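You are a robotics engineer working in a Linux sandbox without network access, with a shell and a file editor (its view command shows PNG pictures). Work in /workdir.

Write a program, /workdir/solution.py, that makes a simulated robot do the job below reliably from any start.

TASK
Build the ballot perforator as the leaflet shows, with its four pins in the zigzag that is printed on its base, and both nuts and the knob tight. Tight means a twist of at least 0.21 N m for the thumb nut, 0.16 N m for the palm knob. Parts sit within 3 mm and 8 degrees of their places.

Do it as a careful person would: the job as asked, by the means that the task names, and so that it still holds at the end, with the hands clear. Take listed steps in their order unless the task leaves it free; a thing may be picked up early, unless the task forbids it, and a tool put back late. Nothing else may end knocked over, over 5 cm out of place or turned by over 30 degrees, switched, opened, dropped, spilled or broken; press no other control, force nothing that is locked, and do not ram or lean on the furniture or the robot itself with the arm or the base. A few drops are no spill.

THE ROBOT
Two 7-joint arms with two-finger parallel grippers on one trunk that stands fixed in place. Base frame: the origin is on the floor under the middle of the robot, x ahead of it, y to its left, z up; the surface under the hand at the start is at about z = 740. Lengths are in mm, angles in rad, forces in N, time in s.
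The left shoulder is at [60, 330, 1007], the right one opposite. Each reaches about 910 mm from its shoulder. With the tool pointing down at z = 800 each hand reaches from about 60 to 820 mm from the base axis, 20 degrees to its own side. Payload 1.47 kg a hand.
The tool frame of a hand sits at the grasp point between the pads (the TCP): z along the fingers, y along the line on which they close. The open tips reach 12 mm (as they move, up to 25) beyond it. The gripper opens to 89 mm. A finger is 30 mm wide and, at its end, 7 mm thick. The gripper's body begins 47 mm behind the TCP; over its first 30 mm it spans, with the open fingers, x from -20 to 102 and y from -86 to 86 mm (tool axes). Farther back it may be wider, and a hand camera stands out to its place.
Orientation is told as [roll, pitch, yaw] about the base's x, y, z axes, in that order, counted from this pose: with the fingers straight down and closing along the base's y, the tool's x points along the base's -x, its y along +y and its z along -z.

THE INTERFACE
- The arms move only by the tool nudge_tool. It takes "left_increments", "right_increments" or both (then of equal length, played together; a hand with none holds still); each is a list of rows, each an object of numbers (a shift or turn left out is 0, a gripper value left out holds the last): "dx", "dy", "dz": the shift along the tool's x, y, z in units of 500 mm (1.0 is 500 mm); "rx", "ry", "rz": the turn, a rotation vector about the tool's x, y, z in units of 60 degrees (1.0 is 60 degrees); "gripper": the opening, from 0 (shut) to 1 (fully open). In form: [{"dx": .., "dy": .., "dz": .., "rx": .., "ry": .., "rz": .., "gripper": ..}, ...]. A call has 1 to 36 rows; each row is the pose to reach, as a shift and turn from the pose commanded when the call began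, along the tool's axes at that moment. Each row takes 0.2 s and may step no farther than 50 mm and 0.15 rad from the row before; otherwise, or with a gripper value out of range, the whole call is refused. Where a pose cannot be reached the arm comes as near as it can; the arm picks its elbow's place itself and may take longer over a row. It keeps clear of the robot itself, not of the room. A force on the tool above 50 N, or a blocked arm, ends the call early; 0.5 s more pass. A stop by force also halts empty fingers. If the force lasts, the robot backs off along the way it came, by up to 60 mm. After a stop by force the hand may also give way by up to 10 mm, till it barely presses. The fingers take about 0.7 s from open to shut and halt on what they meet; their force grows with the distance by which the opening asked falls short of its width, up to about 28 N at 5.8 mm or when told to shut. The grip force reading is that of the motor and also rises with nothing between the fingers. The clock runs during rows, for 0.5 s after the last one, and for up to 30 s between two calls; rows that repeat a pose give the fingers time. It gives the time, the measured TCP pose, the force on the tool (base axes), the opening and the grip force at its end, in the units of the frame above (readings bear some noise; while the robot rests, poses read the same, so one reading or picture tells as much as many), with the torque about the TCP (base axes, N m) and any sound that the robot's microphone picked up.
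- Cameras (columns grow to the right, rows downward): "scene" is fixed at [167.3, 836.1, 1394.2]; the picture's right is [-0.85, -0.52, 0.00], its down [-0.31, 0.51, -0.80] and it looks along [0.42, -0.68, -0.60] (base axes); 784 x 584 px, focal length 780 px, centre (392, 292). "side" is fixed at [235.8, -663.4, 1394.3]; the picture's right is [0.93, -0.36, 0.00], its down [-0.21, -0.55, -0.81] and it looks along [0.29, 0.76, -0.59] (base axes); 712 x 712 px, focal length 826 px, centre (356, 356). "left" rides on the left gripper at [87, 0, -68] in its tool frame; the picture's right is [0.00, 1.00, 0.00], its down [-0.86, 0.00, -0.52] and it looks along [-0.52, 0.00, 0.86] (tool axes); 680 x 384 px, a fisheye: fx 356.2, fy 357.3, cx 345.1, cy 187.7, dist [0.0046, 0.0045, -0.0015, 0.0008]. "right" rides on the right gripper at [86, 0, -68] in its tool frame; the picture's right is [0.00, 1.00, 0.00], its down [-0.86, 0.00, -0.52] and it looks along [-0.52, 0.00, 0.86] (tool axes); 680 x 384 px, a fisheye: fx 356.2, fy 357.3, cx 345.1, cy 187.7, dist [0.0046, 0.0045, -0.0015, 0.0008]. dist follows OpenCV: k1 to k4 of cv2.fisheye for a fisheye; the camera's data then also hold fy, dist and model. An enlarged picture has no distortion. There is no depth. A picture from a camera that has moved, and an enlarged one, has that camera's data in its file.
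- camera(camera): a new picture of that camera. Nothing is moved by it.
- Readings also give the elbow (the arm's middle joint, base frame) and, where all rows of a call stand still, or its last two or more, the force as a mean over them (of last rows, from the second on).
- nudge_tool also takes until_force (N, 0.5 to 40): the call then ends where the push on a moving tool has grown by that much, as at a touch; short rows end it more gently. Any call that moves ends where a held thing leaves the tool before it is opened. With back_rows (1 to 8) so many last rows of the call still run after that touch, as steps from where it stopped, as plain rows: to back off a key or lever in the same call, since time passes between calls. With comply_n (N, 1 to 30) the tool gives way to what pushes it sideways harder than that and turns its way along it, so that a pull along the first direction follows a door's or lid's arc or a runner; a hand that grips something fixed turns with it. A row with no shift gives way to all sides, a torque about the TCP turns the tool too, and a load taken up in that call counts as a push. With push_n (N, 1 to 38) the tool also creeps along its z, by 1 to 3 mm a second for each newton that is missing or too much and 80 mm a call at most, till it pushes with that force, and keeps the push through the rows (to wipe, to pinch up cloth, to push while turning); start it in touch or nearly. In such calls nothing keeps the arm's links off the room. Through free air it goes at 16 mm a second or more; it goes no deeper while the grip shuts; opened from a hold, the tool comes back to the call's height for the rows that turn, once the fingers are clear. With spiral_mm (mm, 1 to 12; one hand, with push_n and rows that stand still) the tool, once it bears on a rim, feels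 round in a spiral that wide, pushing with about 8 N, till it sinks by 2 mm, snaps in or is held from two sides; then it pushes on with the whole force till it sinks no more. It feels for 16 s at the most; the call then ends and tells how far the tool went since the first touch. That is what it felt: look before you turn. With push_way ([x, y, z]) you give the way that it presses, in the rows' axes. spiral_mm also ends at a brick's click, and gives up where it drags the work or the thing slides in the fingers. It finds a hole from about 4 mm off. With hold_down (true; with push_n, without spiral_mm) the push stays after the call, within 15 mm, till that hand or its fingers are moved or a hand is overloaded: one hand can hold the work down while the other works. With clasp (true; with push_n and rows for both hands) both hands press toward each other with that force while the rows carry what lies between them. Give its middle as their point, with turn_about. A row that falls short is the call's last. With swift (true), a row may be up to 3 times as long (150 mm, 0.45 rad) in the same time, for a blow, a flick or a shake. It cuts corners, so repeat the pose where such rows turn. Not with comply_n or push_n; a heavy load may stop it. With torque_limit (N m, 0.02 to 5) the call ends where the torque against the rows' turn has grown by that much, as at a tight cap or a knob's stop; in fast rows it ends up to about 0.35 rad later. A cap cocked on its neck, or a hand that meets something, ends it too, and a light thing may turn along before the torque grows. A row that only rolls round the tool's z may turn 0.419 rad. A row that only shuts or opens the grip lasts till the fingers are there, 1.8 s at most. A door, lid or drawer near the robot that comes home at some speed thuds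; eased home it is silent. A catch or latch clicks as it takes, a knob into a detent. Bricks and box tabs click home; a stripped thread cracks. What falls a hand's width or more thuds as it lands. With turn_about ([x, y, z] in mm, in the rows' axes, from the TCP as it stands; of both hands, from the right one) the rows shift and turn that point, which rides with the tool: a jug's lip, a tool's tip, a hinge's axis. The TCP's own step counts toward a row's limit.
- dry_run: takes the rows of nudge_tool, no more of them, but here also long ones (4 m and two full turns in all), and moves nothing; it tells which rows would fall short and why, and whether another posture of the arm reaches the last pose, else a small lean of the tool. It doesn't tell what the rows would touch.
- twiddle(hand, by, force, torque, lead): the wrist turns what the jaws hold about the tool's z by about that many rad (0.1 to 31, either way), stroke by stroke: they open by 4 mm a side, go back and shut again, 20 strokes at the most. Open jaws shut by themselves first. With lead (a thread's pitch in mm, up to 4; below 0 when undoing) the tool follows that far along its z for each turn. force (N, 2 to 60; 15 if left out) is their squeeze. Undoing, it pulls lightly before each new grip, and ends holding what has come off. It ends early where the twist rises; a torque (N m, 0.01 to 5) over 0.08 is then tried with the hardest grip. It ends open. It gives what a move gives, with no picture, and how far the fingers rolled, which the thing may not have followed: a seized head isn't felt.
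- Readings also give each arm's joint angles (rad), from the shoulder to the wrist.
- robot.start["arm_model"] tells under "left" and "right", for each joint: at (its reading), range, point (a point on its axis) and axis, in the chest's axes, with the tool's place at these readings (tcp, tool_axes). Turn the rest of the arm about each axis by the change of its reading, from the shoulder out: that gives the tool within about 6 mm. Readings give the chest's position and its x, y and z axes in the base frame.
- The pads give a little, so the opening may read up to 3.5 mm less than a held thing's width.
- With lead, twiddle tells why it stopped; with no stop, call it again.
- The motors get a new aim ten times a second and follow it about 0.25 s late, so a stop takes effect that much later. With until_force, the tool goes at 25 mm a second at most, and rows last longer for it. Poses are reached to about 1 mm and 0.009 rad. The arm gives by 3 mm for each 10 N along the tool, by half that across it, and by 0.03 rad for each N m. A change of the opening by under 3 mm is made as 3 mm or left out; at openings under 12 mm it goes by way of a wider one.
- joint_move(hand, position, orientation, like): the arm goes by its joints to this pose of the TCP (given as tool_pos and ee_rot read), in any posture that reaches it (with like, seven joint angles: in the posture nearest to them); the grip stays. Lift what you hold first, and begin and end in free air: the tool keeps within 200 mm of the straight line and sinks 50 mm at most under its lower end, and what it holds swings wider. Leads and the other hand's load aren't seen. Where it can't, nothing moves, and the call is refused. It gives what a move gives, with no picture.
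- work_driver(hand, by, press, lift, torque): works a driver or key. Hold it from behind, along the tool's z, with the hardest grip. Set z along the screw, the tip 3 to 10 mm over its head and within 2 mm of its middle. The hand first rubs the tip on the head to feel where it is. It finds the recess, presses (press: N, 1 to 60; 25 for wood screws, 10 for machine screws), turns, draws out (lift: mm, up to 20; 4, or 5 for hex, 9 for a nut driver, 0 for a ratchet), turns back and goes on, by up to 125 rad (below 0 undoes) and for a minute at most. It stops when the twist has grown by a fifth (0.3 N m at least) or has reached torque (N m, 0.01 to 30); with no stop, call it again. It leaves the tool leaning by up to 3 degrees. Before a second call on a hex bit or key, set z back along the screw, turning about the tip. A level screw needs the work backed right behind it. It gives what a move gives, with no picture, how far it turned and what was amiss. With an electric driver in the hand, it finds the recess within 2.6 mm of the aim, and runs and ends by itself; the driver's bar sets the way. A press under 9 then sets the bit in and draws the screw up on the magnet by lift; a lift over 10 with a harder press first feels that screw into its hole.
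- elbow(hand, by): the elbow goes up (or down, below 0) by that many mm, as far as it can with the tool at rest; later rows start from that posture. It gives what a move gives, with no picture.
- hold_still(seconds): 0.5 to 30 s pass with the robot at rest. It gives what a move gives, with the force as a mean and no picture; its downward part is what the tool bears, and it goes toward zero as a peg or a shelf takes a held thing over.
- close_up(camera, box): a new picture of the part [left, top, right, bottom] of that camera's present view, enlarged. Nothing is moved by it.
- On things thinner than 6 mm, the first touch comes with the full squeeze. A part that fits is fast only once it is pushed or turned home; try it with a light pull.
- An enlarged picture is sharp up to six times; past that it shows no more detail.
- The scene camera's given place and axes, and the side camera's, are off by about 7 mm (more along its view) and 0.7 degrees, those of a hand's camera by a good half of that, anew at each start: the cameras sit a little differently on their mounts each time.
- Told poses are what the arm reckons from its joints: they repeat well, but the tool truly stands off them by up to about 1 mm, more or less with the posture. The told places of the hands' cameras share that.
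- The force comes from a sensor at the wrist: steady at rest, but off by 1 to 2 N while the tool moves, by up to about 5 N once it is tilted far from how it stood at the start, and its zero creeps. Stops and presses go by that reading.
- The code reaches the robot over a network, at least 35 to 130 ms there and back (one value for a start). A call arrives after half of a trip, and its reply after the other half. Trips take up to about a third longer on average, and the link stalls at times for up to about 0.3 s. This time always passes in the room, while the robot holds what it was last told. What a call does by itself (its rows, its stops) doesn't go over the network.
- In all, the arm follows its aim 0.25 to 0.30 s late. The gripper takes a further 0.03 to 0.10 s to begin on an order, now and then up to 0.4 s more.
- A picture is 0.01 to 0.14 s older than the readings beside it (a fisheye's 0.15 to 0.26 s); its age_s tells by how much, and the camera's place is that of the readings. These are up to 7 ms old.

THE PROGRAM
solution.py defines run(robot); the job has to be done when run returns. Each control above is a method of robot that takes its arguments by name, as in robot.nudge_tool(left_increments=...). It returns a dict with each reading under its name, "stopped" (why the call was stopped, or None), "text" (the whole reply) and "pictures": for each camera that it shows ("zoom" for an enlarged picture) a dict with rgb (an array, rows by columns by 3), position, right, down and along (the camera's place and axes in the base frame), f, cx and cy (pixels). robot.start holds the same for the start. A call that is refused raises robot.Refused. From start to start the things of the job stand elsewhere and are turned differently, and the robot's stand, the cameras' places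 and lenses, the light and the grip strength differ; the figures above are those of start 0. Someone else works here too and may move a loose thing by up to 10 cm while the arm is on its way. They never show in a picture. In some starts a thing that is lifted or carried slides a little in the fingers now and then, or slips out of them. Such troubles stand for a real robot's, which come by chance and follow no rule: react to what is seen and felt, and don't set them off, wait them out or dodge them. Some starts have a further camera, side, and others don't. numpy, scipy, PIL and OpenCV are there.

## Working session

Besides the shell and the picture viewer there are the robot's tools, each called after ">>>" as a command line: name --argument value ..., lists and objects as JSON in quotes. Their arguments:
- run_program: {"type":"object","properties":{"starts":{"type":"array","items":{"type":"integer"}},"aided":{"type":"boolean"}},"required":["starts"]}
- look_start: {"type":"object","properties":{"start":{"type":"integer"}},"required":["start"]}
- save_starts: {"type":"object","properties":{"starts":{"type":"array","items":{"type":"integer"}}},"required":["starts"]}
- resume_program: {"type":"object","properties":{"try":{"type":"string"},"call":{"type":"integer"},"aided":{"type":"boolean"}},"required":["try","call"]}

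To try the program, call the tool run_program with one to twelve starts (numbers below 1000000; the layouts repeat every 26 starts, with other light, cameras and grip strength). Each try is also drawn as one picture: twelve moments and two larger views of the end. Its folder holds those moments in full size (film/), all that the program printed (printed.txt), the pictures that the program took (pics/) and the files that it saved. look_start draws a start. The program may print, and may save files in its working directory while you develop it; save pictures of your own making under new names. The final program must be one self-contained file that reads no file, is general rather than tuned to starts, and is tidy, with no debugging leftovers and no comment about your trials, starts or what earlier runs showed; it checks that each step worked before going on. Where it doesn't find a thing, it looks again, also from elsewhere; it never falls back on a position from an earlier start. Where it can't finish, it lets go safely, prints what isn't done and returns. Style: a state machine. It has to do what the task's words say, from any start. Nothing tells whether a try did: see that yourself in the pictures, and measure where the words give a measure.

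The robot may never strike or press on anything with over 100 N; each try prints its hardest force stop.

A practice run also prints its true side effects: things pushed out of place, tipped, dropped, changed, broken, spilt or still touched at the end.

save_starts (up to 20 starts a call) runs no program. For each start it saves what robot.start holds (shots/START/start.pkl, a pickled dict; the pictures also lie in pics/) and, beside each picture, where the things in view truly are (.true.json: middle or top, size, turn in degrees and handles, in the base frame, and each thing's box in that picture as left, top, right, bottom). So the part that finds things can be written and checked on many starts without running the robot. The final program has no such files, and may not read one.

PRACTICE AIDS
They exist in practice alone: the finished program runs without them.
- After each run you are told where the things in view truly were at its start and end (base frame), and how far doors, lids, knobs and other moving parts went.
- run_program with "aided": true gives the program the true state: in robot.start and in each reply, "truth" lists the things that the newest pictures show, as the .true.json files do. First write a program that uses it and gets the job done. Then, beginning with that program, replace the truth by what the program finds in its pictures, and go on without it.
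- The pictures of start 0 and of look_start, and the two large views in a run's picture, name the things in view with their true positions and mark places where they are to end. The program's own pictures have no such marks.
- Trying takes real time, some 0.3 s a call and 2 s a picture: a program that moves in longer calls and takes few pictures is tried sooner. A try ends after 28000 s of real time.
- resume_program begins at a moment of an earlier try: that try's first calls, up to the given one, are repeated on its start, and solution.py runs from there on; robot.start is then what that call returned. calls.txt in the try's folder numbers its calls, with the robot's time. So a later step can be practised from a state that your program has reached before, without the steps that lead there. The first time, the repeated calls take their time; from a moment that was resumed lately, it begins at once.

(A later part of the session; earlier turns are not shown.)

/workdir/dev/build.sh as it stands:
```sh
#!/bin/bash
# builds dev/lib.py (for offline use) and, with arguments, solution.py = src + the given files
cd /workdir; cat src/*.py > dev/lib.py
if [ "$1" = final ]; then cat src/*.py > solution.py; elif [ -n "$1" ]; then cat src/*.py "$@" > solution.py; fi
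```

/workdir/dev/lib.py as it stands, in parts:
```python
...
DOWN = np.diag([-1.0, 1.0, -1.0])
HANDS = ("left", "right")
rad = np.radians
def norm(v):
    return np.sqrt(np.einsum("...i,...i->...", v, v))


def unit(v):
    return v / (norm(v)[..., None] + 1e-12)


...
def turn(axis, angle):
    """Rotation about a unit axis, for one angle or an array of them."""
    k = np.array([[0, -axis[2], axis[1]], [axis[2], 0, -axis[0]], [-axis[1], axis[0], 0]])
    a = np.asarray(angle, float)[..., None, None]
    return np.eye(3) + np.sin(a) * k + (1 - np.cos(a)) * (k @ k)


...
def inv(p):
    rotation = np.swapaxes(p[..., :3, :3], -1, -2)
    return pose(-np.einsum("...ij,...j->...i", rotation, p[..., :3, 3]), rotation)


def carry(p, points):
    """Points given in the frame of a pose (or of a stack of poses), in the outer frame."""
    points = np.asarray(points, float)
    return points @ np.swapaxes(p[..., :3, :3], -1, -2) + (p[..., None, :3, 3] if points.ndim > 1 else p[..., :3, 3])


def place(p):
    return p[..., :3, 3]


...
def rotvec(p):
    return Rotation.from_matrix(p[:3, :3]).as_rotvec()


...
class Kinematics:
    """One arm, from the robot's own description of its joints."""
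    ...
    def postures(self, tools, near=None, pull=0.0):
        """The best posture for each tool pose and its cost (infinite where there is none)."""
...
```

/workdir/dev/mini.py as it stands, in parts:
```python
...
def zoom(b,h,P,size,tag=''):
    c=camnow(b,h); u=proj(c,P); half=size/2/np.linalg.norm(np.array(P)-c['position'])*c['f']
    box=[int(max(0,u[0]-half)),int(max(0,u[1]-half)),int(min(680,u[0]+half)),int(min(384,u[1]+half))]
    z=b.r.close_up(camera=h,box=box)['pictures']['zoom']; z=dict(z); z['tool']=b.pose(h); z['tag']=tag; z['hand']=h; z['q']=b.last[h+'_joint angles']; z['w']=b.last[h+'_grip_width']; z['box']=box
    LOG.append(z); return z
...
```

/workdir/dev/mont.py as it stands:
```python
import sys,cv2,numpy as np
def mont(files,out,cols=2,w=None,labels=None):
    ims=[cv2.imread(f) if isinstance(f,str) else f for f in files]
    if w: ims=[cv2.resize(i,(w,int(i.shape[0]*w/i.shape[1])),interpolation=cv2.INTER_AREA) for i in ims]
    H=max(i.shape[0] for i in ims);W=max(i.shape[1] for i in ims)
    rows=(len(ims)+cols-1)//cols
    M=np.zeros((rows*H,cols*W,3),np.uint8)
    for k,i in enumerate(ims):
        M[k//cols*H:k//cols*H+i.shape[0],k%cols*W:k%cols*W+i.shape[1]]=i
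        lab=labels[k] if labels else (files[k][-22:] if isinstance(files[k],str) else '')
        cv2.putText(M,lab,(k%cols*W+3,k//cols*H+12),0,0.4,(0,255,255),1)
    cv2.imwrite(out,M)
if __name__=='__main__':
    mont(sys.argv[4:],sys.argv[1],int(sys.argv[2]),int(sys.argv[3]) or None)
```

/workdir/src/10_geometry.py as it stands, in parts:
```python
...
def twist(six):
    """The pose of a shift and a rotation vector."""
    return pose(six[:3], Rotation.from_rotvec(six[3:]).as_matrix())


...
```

```bash
cd /workdir && df -h . | tail -1
cat > dev/mini2.py <<'E'
import pickle, time
class Mini:
    def __init__(s,robot):
        s.r=robot; s.last=st=robot.start; s.n=0; s.log=[]; s.out=open('log.txt','w')
        chest=pose(st['chest position'],np.array(st['chest axes']).T)
        s.k={h:Kinematics(st['arm_model'][h],chest) for h in HANDS}
        s.mount={h:inv(s.pose(h))@s.cam(st['pictures'][h]) for h in HANDS}
    def cam(s,c): return pose(c['position'],Rotation.from_matrix(np.c_[c['right'],c['down'],c['along']]).as_matrix())
    def pose(s,h): return pose(s.last[h+'_tool_pos'],Rotation.from_euler('xyz',s.last[h+'_ee_rot']).as_matrix()@DOWN)
    def q(s,h): return np.array(s.last[h+'_joint angles'])
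    def p(s,*a): print(*a,file=s.out,flush=True)
    def call(s,name,**k):
        s.n+=1; t=time.time(); r=getattr(s.r,name)(**k); s.dt=time.time()-t
        if 'left_tool_pos' in r: s.last=r
        return r
    def show(s,h,tag=''):
        r=s.last; s.p(tag,'t',r['time'],r[h+'_tool_pos'],r[h+'_ee_rot'],'F',r[h+'_wrist_force'],'T',r[h+'_torque'],'w',r[h+'_grip_width'],r[h+'_grasp_force'],r['stopped'],'dt %.1f'%s.dt,[l for l in r['text'].split('\n') if not l.startswith(('left','right','chest','time'))])
    def jm(s,h,T):
        q,c=s.k[h].postures(T[None],s.q(h),0.02)
        if not np.isfinite(c[0]): return False
        try: s.call('joint_move',hand=h,position=place(T).tolist(),orientation=Rotation.from_matrix(T[:3,:3]@DOWN).as_euler('xyz').tolist(),like=q[0].tolist())
        except s.r.Refused as e: s.p('refused',e,s.q(h),q[0].round(2)); return False
        s.p('jm',h,'dq',(s.q(h)-q[0]).round(2),'dp',(place(s.pose(h))-place(T)).round(1),s.last['stopped'],'t',s.last['time'],'dt %.1f'%s.dt); return True
    def move(s,h,T,g=None,step=40,hold=0,**k):
        D=inv(s.pose(h))@T; d=place(D); w=rotvec(D)
        n=int(max(1,np.ceil(norm(d)/step),np.ceil(norm(w)/.14))); rows=[]
        for i in list(range(1,n+1))+[n]*hold:
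            row=dict(zip(('dx','dy','dz','rx','ry','rz'),map(float,np.r_[d/500,w/(np.pi/3)]*i/n)))
            if g is not None: row['gripper']=g/89
            rows.append(row)
        return s.call('nudge_tool',**{h+'_increments':rows},**k)
    def grip(s,h,g): return s.call('nudge_tool',**{h+'_increments':[{'gripper':g/89}]})
    def shot(s,h,P=None,size=0,tag='',box=None):
        if box is None:
            c=s.r.start['pictures'][h]; p=carry(inv(s.pose(h)@s.mount[h]),P); th=np.arctan2(norm(p[:2]),p[2]); u=np.array([c['cx'],c['cy']])+c['f']*th*unit(p[:2]); half=size/2/norm(p)*c['f']
            box=[int(max(0,u[0]-half)),int(max(0,u[1]-half)),int(min(680,u[0]+half)),int(min(384,u[1]+half))]
        z=s.call('close_up',camera=h,box=box)['pictures']['zoom']
        s.log.append(dict(n=s.n,tag=tag,hand=h,tool=s.cam(z)@inv(s.mount[h]),mount=s.mount[h],f=z['f'],cx=z['cx'],cy=z['cy'],q=s.q(h),w=s.last[h+'_grip_width']))
        pickle.dump(s.log,open('log.pkl','wb'))
    def eye(s,h,P,yaw,tilt,d,roll=0):
        R=turn(Z,yaw)@turn(Y,tilt)@turn(X,roll)@DOWN
        return pose(np.array(P)-R@carry(s.mount[h],Z*d),R)
    def park(s,h): s.jm(h,pose([280,520 if h=='left' else -480,1050],turn(Z,np.pi)@DOWN))
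E
cat > dev/e3.py <<'E'
def run(robot):
    b=Mini(robot); rng=np.random.default_rng(1)
    T={t['name']:t for t in robot.start['truth']}; base=T['perforator base']
    B=pose([*base['centre'][:2],740],turn(Z,rad(base['yaw'])))
    b.park('right')
    for h,ys in (('left',(535,270)),('right',(-260,5))):
        for x,y in ((450,ys[0]),(740,ys[0]),(740,ys[1]),(450,ys[1])):
            if b.jm(h,b.eye(h,[x,y,740],np.pi,rad(31),350)): b.shot(h,box=[148,0,532,384],tag='survey')
        for g in (60,30,10):
            b.grip(h,g); b.shot(h,carry(b.pose(h),Z*10),max(60,g+40),'fingers')
        b.grip(h,89)
        L=carry(B,[0,-35,15])
        for yaw in np.linspace(0.3,2*np.pi-.3,N_CAL):
            for k in range(20):
                E=b.eye(h,L+rng.normal(0,10,3),yaw,rng.uniform(-.3,.6),rng.uniform(250,300),rng.uniform(-.3,.3))
                if E[2,3]>885 and E[0,3]<700 and b.jm(h,E):
                    b.call('hold_still',seconds=.5); b.shot(h,L,170,'label'); break
        b.park(h)
    pickle.dump(b.r.start['truth'],open('truth.pkl','wb'))
E
echo "N_CAL=16" > /tmp/n.py; dev/build.sh dev/mini2.py dev/e3.py /tmp/n.py
```

```text
/dev/vda        252G  1.7G   80G   3% /
```

>>> run_program --starts '[0,1]' --aided true

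```text
start 0: the program ran to its end; ended at 135 s after 129 calls; force stops 0; side effects: none; picture: runs/006_start0/film.png
truly, at the start (base frame, mm): perforator base middle [625.0, 168.0, 792.0], turned -88.0 degrees; die plate middle [465.0, 421.0, 753.0], turned 75.0 degrees; guide plate middle [689.0, 344.0, 751.0], turned 170.0 degrees; pin plate middle [459.0, -66.0, 744.0], turned -91.0 degrees; press plate middle [668.0, -157.0, 762.0], turned 83.0 degrees; marking pin middle [524.0, 60.0, 745.0], turned -33.0 degrees; marking pin middle [488.0, 134.0, 745.0], turned -59.0 degrees; marking pin middle [444.0, 215.0, 745.0], turned -90.0 degrees; marking pin middle [638.0, -291.0, 745.0], turned -136.0 degrees; buffer sleeve middle [503.0, 186.0, 750.0], turned -67.0 degrees; buffer sleeve middle [725.0, 503.0, 750.0], turned 179.0 degrees; thumb nut middle [750.0, 15.0, 747.0], turned 88.0 degrees; thumb nut middle [716.0, -38.0, 747.0], turned 148.0 degrees; palm knob middle [782.0, -123.0, 756.0], turned -147.0 degrees; plate rest middle [600.0, -97.0, 746.0], turned -92.0 degrees; plate rest middle [551.0, 401.0, 746.0], turned -97.0 degrees
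truly, at the end (base frame, mm): perforator base middle [625.0, 168.0, 792.0], turned -88.0 degrees; die plate middle [465.0, 421.0, 753.0], turned 75.0 degrees; guide plate middle [689.0, 344.0, 751.0], turned 170.0 degrees; pin plate middle [459.0, -66.0, 744.0], turned -91.0 degrees; press plate middle [668.0, -157.0, 762.0], turned 83.0 degrees; marking pin middle [524.0, 60.0, 745.0], turned -33.0 degrees; marking pin middle [488.0, 134.0, 745.0], turned -59.0 degrees; marking pin middle [444.0, 215.0, 745.0], turned -90.0 degrees; marking pin middle [638.0, -291.0, 745.0], turned -136.0 degrees; buffer sleeve middle [503.0, 186.0, 750.0], turned -67.0 degrees; buffer sleeve middle [725.0, 503.0, 750.0], turned 179.0 degrees; thumb nut middle [750.0, 15.0, 747.0], turned 88.0 degrees; thumb nut middle [716.0, -38.0, 747.0], turned 148.0 degrees; palm knob middle [782.0, -123.0, 756.0], turned -147.0 degrees; plate rest middle [551.0, 401.0, 746.0], turned -97.0 degrees

start 1: the program ran to its end; ended at 145 s after 129 calls; force stops 0; side effects: none; picture: runs/006_start1/film.png
truly, at the start (base frame, mm): perforator base middle [513.0, 117.0, 792.0], turned 131.0 degrees; die plate middle [418.0, 411.0, 744.0], turned 0.0 degrees; guide plate middle [662.0, 325.0, 754.0], turned 68.0 degrees; pin plate middle [373.0, -50.0, 744.0], turned -13.0 degrees; press plate middle [728.0, -115.0, 750.0], turned -79.0 degrees; marking pin middle [786.0, 374.0, 745.0], turned -161.0 degrees; marking pin middle [565.0, 262.0, 745.0], turned 0.0 degrees; marking pin middle [783.0, 228.0, 745.0], turned -91.0 degrees; marking pin middle [869.0, -110.0, 745.0], turned -110.0 degrees; buffer sleeve middle [657.0, 89.0, 750.0], turned 127.0 degrees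; buffer sleeve middle [728.0, 511.0, 750.0], turned 112.0 degrees; thumb nut middle [776.0, -39.0, 747.0], turned -170.0 degrees; thumb nut middle [668.0, -286.0, 747.0], turned -152.0 degrees; palm knob middle [607.0, -209.0, 756.0], turned 132.0 degrees; plate rest middle [595.0, -95.0, 746.0], turned -90.0 degrees; plate rest middle [595.0, 375.0, 746.0], turned -90.0 degrees
truly, at the end (base frame, mm): perforator base middle [514.0, 116.0, 792.0], turned 130.0 degrees; die plate middle [418.0, 411.0, 744.0], turned 0.0 degrees; guide plate middle [662.0, 325.0, 754.0], turned 68.0 degrees; pin plate middle [373.0, -50.0, 744.0], turned -13.0 degrees; press plate middle [728.0, -115.0, 750.0], turned -79.0 degrees; marking pin middle [786.0, 374.0, 745.0], turned -161.0 degrees; marking pin middle [565.0, 262.0, 745.0], turned 0.0 degrees; marking pin middle [783.0, 228.0, 745.0], turned -91.0 degrees; marking pin middle [869.0, -110.0, 745.0], turned -110.0 degrees; buffer sleeve middle [657.0, 89.0, 750.0], turned 127.0 degrees; buffer sleeve middle [728.0, 511.0, 750.0], turned 112.0 degrees; thumb nut middle [776.0, -39.0, 747.0], turned -170.0 degrees; thumb nut middle [668.0, -286.0, 747.0], turned -152.0 degrees; palm knob middle [607.0, -209.0, 756.0], turned 132.0 degrees
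```

```bash
cd /workdir; cut -c1-200 runs/006_start1/log.txt | awk 'NR<14 || !/None/'; grep -v None runs/006_start0/log.txt | cut -c1-300
cat > dev/ld.py <<'E'
import json,cv2,numpy as np,sys,pickle,glob,os
sys.path.insert(0,'/workdir/dev')
from mont import mont
np.set_printoptions(precision=2,suppress=True,linewidth=170)
def loadlog(run,tag=None):
    L=pickle.load(open(f'/workdir/runs/{run}/log.pkl','rb'))
    L=[z for z in L if tag is None or z['tag']==tag]
    for z in L: z['rgb']=cv2.imread(f"/workdir/runs/{run}/pics/{z['n']:03d}_zoom.png")[:,:,::-1].copy()
    return L
def truth(s):
    T={}
    for f in glob.glob(f'/workdir/shots/{s%26}/pics/*.true.json'):
        for t in json.load(open(f))['things']: T[(t['name'],tuple(t['centre']))]=t
    return list(T.values())
E
python3 - <<'E'
import sys; sys.path.insert(0,'dev')
from ld import *
L=loadlog('006_start1','survey'); print(L[0]['f'])
mont([z['rgb'][:,:,::-1] for z in L],'v/a.png',4,480)
E
```

```text
jm right dq [ 0.   -0.   -0.   -0.   -0.    0.    0.01] dp [-0.5 -0.1  0.2] None t 3.1 dt 1.9
jm left dq [-0.  0.  0. -0. -0.  0.  0.] dp [-0.4  0.5  0.4] None t 5.9 dt 1.7
jm left dq [ 0.01 -0.   -0.01  0.    0.   -0.   -0.01] dp [-0.3  0.6  0.2] None t 8.6 dt 1.4
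jm left dq [ 0.04 -0.01 -0.04  0.01  0.02 -0.01 -0.01] dp [-1.5  0.  -0.4] None t 10.3 dt 1.0
jm left dq [-0.02  0.    0.01 -0.    0.02 -0.   -0.02] dp [0.6 0.5 0.4] None t 13.2 dt 1.5
jm left dq [-0.01  0.    0.01 -0.   -0.01  0.    0.  ] dp [ 0.1 -0.  -0.2] None t 22.8 dt 2.3
jm left dq [-0.02 -0.    0.02  0.    0.   -0.   -0.  ] dp [-0.   0.  -0.6] None t 25.9 dt 1.2
jm left dq [-0.04  0.    0.04 -0.01 -0.01  0.    0.01] dp [ 1.  -0.3  0.3] None t 28.4 dt 1.6
jm left dq [-0.02  0.    0.04 -0.01 -0.02  0.    0.01] dp [ 0.8 -0.2 -0.5] None t 31.3 dt 1.0
jm left dq [-0.    0.    0.01 -0.01 -0.01  0.    0.01] dp [-0.1 -0.2 -0.6] None t 33.6 dt 0.7
jm left dq [-0.04  0.    0.04  0.   -0.01 -0.    0.01] dp [0.3 0.  0.3] None t 37.0 dt 1.3
jm left dq [-0.   -0.    0.    0.01 -0.   -0.01 -0.  ] dp [ 0.2  0.3 -0.3] None t 41.2 dt 1.6
jm left dq [ 0.05 -0.   -0.05  0.    0.02 -0.   -0.01] dp [-0.2  0.5  0.7] None t 44.6 dt 1.3[ WARN:0@0.024] global loadsave.cpp:275 findDecoder imread_('/workdir/runs/006_start1/pics/003_zoom.png'): can't open/read file: check file path/integrity
Traceback (most recent call last):
  File "<stdin>", line 3, in <module>
  File "/workdir/dev/ld.py", line 8, in loadlog
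    for z in L: z['rgb']=cv2.imread(f"/workdir/runs/{run}/pics/{z['n']:03d}_zoom.png")[:,:,::-1].copy()
                         ~~~~~~~~~~~~~~~~~~~~~~~~~~~~~~~~~~~~~~~~~~~~~~~~~~~~~~~~~~~~~^^^^^^^^^^
TypeError: 'NoneType' object is not subscriptable
```

View /workdir/v/a.png

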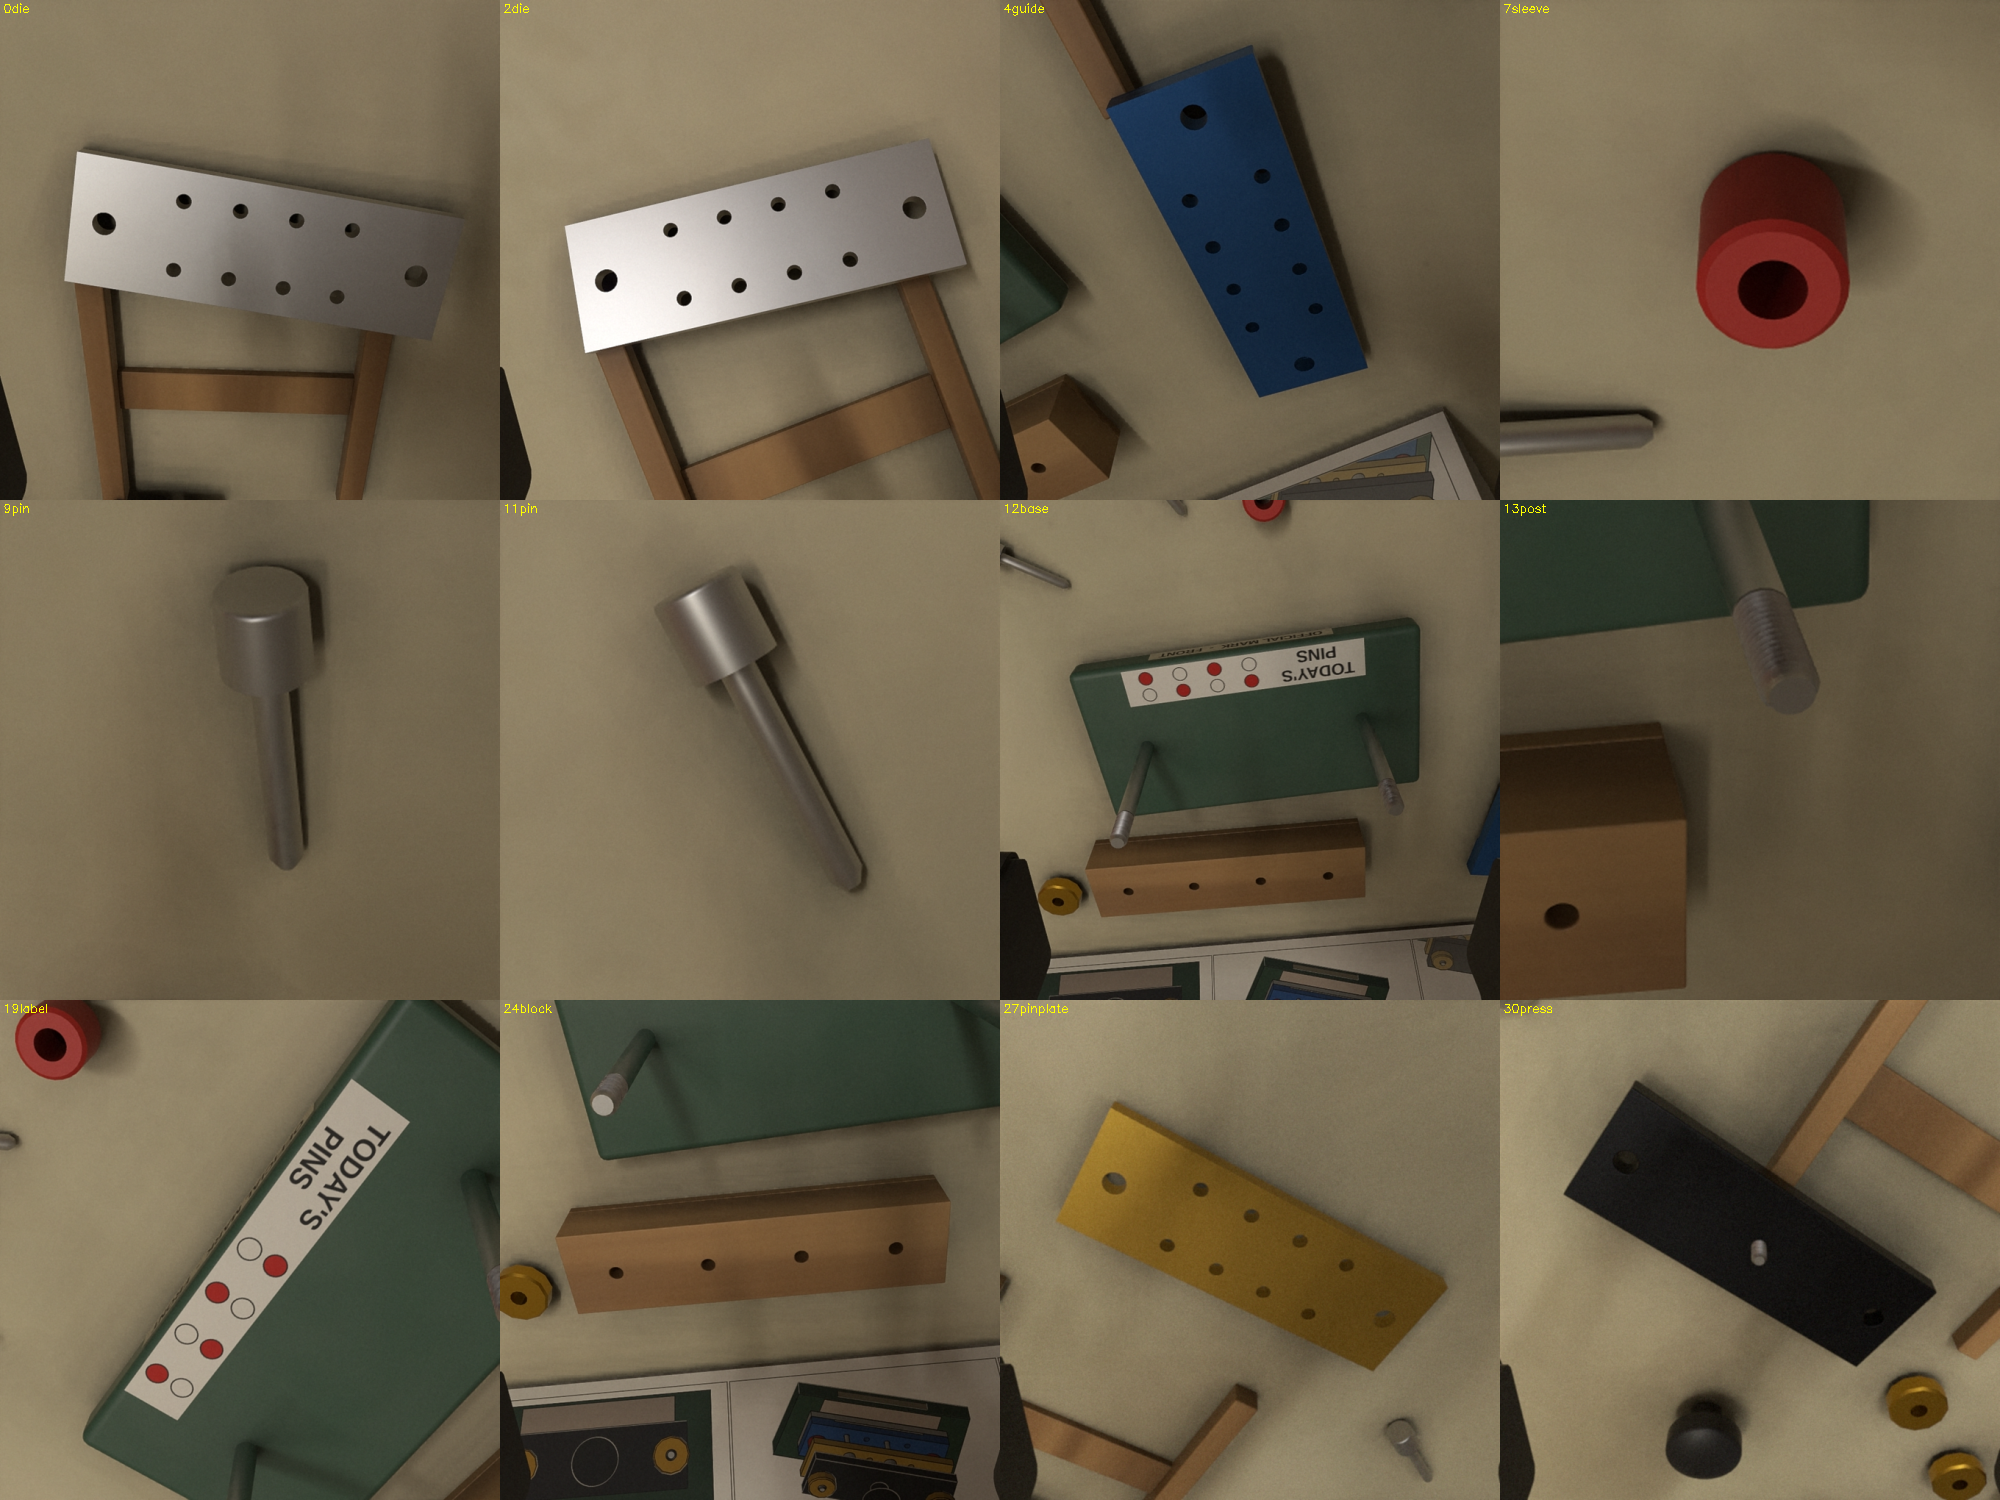

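```bash
cd /workdir && ls runs/006_start1 ; ls runs/006_start1/pics | grep png | tr '\n' ' '; ls runs/006_start0/pics | grep -c png
```

```text
calls.txt
film
film.png
log.pkl
log.txt
pics
printed.txt
solution.py
truth.pkl
000_left.png 000_right.png 000_scene.png 000_side.png 004_zoom.png 006_zoom.png 008_zoom.png 011_zoom.png 013_zoom.png 015_zoom.png 017_zoom.png 023_zoom.png 026_zoom.png 030_zoom.png 033_zoom.png 037_zoom.png 040_zoom.png 044_zoom.png 047_zoom.png 051_zoom.png 055_zoom.png 059_zoom.png 062_zoom.png 066_zoom.png 069_zoom.png 073_zoom.png 076_zoom.png 080_zoom.png 082_zoom.png 085_zoom.png 087_zoom.png 089_zoom.png 091_zoom.png 094_zoom.png 099_zoom.png 102_zoom.png 106_zoom.png 109_zoom.png 113_zoom.png 116_zoom.png 119_zoom.png 123_zoom.png 126_zoom.png 130_zoom.png 133_zoom.png 136_zoom.png 140_zoom.png 143_zoom.png 146_zoom.png 150_zoom.png 50
```

```bash
cd /workdir && python3 - <<'E'
import re
s=open('dev/ld.py').read()
a=s.index("    for z in L: z['rgb']"); b=s.index("def truth")
s=s[:a]+'''    if L and 'png' not in L[0]:
        J={}
        for f in glob.glob(f'/workdir/runs/{run}/pics/*zoom.json'):
            c=json.load(open(f)); J[tuple(np.round(c['position'],1))+(c['f'],c['cx'])]=f[:-5]+'.png'
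        for z in L:
            k=tuple(np.round((z['tool']@z['mount'])[:3,3],1))+(z['f'],z['cx'])
            if k in J: z['rgb']=cv2.imread(J[k])[:,:,::-1].copy()
        return [z for z in L if 'rgb' in z]
    for z in L: z['rgb']=cv2.imread(f"/workdir/runs/{run}/{z['png']}")[:,:,::-1].copy()
    return L
'''+s[b:]
open('dev/ld.py','w').write(s)
s=open('dev/mini2.py').read()
s=s.replace("        s.log.append(dict(n=s.n,","        cv2.imwrite(f'my{s.n:04d}.png',z['rgb'][:,:,::-1])\n        s.log.append(dict(png=f'my{s.n:04d}.png',n=s.n,")
open('dev/mini2.py','w').write(s)
E
python3 - <<'E'
import sys; sys.path.insert(0,'dev')
from ld import *
L=loadlog('006_start1','survey'); print(L[0]['f'],len(L))
mont([z['rgb'][:,:,::-1] for z in L],'v/a.png',4,400)
E
cat > /tmp/cal.py <<'E'
import sys; sys.path.insert(0,'dev')
from ld import *; from lib import *
from scipy.optimize import least_squares
def pr(z,C,P):
    p=carry(inv(C),P); return np.c_[z['cx']+z['f']*p[:,0]/p[:,2],z['cy']+z['f']*p[:,1]/p[:,2]]
for s in (0,1):
    L=loadlog(f'006_start{s}','label'); base=[t for t in truth(s) if 'base' in t['name']][0]
    B=pose([*base['centre'][:2],740],turn(Z,rad(base['yaw'])))
    O=[]
    for z in L:
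        im=z['rgb'].astype(float); red=np.log((im[...,0]+3)/(im[...,1]+3))>0.6
        lab,n=ndimage.label(red); pts=[]
        C=z['tool']@z['mount']
        for i,sl in enumerate(ndimage.find_objects(lab)):
            m=lab==i+1
            if not 200<m.sum()<2500: continue
            g=im[...,1]; ring=ndimage.binary_dilation(m,iterations=5); w=np.clip((np.percentile(g[ring&~m],85)-g)/(np.percentile(g[ring&~m],85)-np.median(g[m]))*2-.5,0,1)*ring
            v,u=ndimage.center_of_mass(w); d=C[:3,:3]@[(u-z['cx'])/z['f'],(v-z['cy'])/z['f'],1]; P=place(C)+d*(755-C[2,3])/d[2]; p=carry(inv(B),P)
            area=m.sum()*(norm(P-place(C))/z['f'])**2/abs(unit(d)[2])/norm(d)**3
            if abs(p[0])<80 and -55<p[1]<-15: pts.append((p[0],u,v,*P,area))
        pts=np.array(sorted(pts))
        if len(pts)==4 and pts[:,6].min()>.9*pts[:,6].max(): O.append((z,pts[:,1:3],pts[:,3:6]))
    for h in HANDS:
        Oh=[o for o in O if o[0]['hand']==h]; P0=np.mean([o[2] for o in Oh],0)
        for fs in (0,1):
            def res(x):
                P=P0+x[7:].reshape(4,3); r=[]
                for z,u,_ in Oh:
                    C=z['tool']@z['mount']@twist(x[:6]); zz=dict(z,f=z['f']*(1+fs*x[6])); r.append((pr(zz,C,P)-u)/z['f']*norm(P-place(C))[:,None])
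                return np.ravel(r)
            r=least_squares(res,np.zeros(19),x_scale='jac'); e=r.fun.reshape(-1,4,2)
            print(s,h,len(Oh),'t',r.x[:3],'r',np.degrees(r.x[3:6]),'f %.4f'%r.x[6],'rms %.3f'%e.std(),'within view %.3f'%(e-e.mean(1,keepdims=True)).std())
            print('   ',carry(inv(B),P0+r.x[7:].reshape(4,3)).ravel())
        print(e.mean(1).T)
E
python3 /tmp/cal.py
```

```text
504.0 8
0 left 15 t [-3.76  2.05  1.98] r [0.14 0.28 0.04] f 88.0920 rms 0.121 within view 0.022
    [ -3.28 -33.53  19.09  15.36 -43.02  19.12  33.96 -33.29  19.09  52.68 -42.78  19.11]
0 left 15 t [-3.78  2.07  3.05] r [0.14 0.29 0.05] f -0.0040 rms 0.121 within view 0.023
    [ -3.28 -33.53  19.08  15.36 -43.02  19.12  33.96 -33.29  19.09  52.67 -42.79  19.12]
[[ 0.08 -0.11  0.18  0.05  0.1   0.03 -0.24  0.   -0.08 -0.09  0.02  0.22  0.14 -0.21 -0.09]
 [ 0.07  0.11 -0.18 -0.05 -0.15  0.18 -0.1  -0.04  0.    0.16 -0.03 -0.   -0.12  0.12  0.02]]
0 right 16 t [-3.97  3.15 -5.45] r [ 0.34  0.12 -0.28] f -320.1678 rms 0.102 within view 0.014
    [ -3.09 -32.61  20.39  15.77 -42.19  20.44  34.56 -32.33  20.46  53.49 -41.91  20.51]
0 right 16 t [-3.75  2.99 -0.27] r [ 0.32  0.07 -0.27] f -0.0201 rms 0.098 within view 0.021
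    [ -3.1  -32.61  20.39  15.77 -42.2   20.44  34.57 -32.35  20.46  53.5  -41.94  20.55]
[[-0.11  0.11  0.04  0.01 -0.05  0.12  0.14 -0.03  0.01 -0.15  0.09 -0.07 -0.01  0.1  -0.02 -0.16]
 [ 0.14  0.05 -0.09  0.08  0.05 -0.01  0.   -0.09  0.09 -0.   -0.17 -0.13 -0.1   0.23 -0.05  0.  ]]
1 left 15 t [-2.05  3.61 -0.73] r [-0.24  0.25 -0.07] f -214.5042 rms 0.138 within view 0.030
    [ -5.09 -31.94  19.92  13.56 -41.71  19.9   32.45 -32.16  19.88  51.19 -41.97  19.86]
1 left 15 t [-2.04  3.58 -2.97] r [-0.24  0.25 -0.07] f 0.0084 rms 0.138 within view 0.031
    [ -5.09 -31.94  19.92  13.56 -41.71  19.9   32.45 -32.16  19.87  51.19 -41.97  19.83]
[[-0.14 -0.16 -0.12  0.17 -0.09  0.18  0.14 -0.11 -0.05 -0.16 -0.01 -0.09 -0.04  0.1   0.39]
 [ 0.    0.01  0.03 -0.04 -0.19  0.02 -0.11  0.02  0.17  0.02  0.15 -0.23  0.02 -0.01  0.13]]
1 right 14 t [ 1.39 -1.92 -3.04] r [-0.38 -0.88  0.36] f -83.8025 rms 0.194 within view 0.049
    [ -4.92 -33.04  20.3   13.81 -43.04  20.34  32.92 -33.59  20.25  51.64 -43.55  20.41]
1 right 14 t [ 1.21 -1.71  6.53] r [-0.35 -0.87  0.35] f -0.0347 rms 0.189 within view 0.060
    [ -4.89 -33.04  20.31  13.82 -43.04  20.33  32.91 -33.59  20.26  51.61 -43.54  20.49]
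[[-0.26 -0.13  0.    0.16  0.09  0.27 -0.11  0.16 -0.05 -0.15 -0.07 -0.09 -0.05  0.23]
 [-0.37  0.16  0.49  0.14 -0.03 -0.14 -0.23 -0.15  0.07  0.16  0.07 -0.18 -0.04  0.06]]
```

View /workdir/v/a.png

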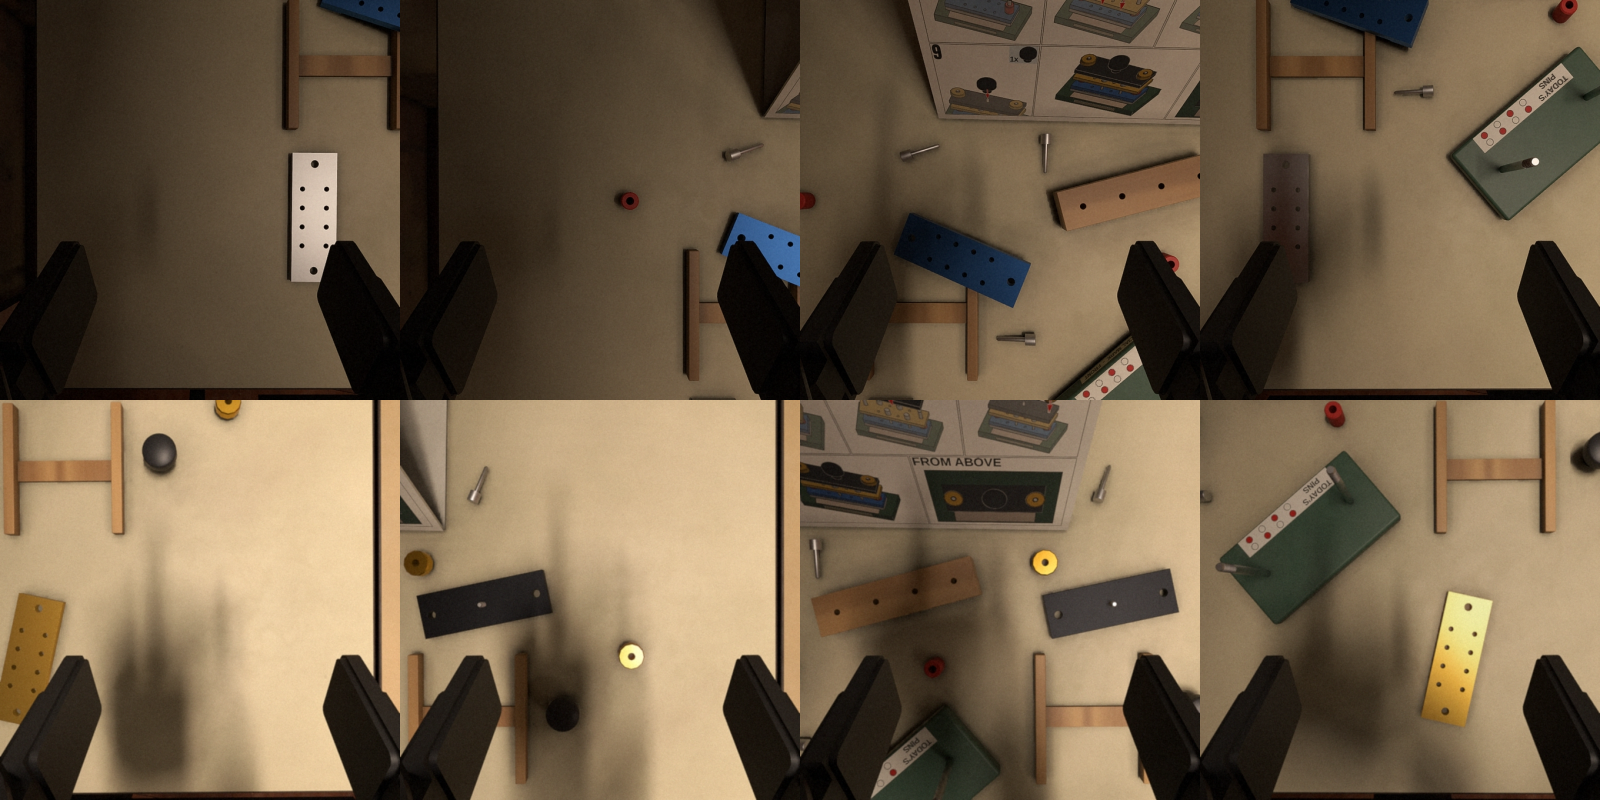

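```bash
cd /workdir && cat > dev/e4.py <<'E'
def run(robot):
    b=Mini(robot); rng=np.random.default_rng(int(robot.start['left_tool_pos'][0]*10))
    TT={}
    def upd(r):
        for t in r.get('truth',[]): TT.setdefault((t['name'],tuple(t['centre'])),t)
    upd(robot.start)
    call=b.call
    def call2(*a,**k):
        r=call(*a,**k); upd(r); return r
    b.call=call2
    base=[t for t in TT.values() if t['name']=='perforator base'][0]
    B=pose([*base['centre'][:2],740],turn(Z,rad(base['yaw'])))
    b.park('right')
    def look(h,P,size,tag,yaws):
        for y0 in yaws:
            for k in range(60):
                E=b.eye(h,P+rng.normal(0,25,3)*[1,1,0],y0+rng.uniform(-1,1)*(.4+k/20),rng.uniform(-.2,.55),rng.uniform(270,310),rng.uniform(-.2,.2))
                if E[2,3]>915 and E[0,3]<740 and b.jm(h,E):
                    b.shot(h,P,size,tag); b.log[-1]['P']=P; break
    for h,pts in (('left',((450,530),(740,530),(740,335),(450,335),(450,140),(740,140))),('right',((450,-250),(740,-250),(740,-55),(450,-55)))):
        for x,y in pts:
            if b.jm(h,b.eye(h,[x,y,740],np.pi,rad(31),350)): b.shot(h,box=[148,0,532,384],tag='survey')
        look(h,carry(B,[0,0,35]),230,'base',(1,2.4,3.8,5.2))
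        for y0 in (1.5,4.5):
            for t in sorted(TT.values(),key=lambda t:t['centre'][1]*(y0-3)):
                if (t['centre'][1]>60)==(h=='left') and not any(k in t['name'] for k in ('base','rest','block')):
                    look(h,np.array(t['centre']),190 if 'plate' in t['name'] else 80,t['name'],[y0])
        b.park(h)
        for g in (50,12):
            b.grip(h,g); b.shot(h,carry(b.pose(h),Z*10),max(60,g+40),'fingers')
        b.grip(h,89)
    pickle.dump(list(TT.values()),open('truth.pkl','wb'))
E
dev/build.sh dev/mini2.py dev/e4.py
```

```text
(no output)
```

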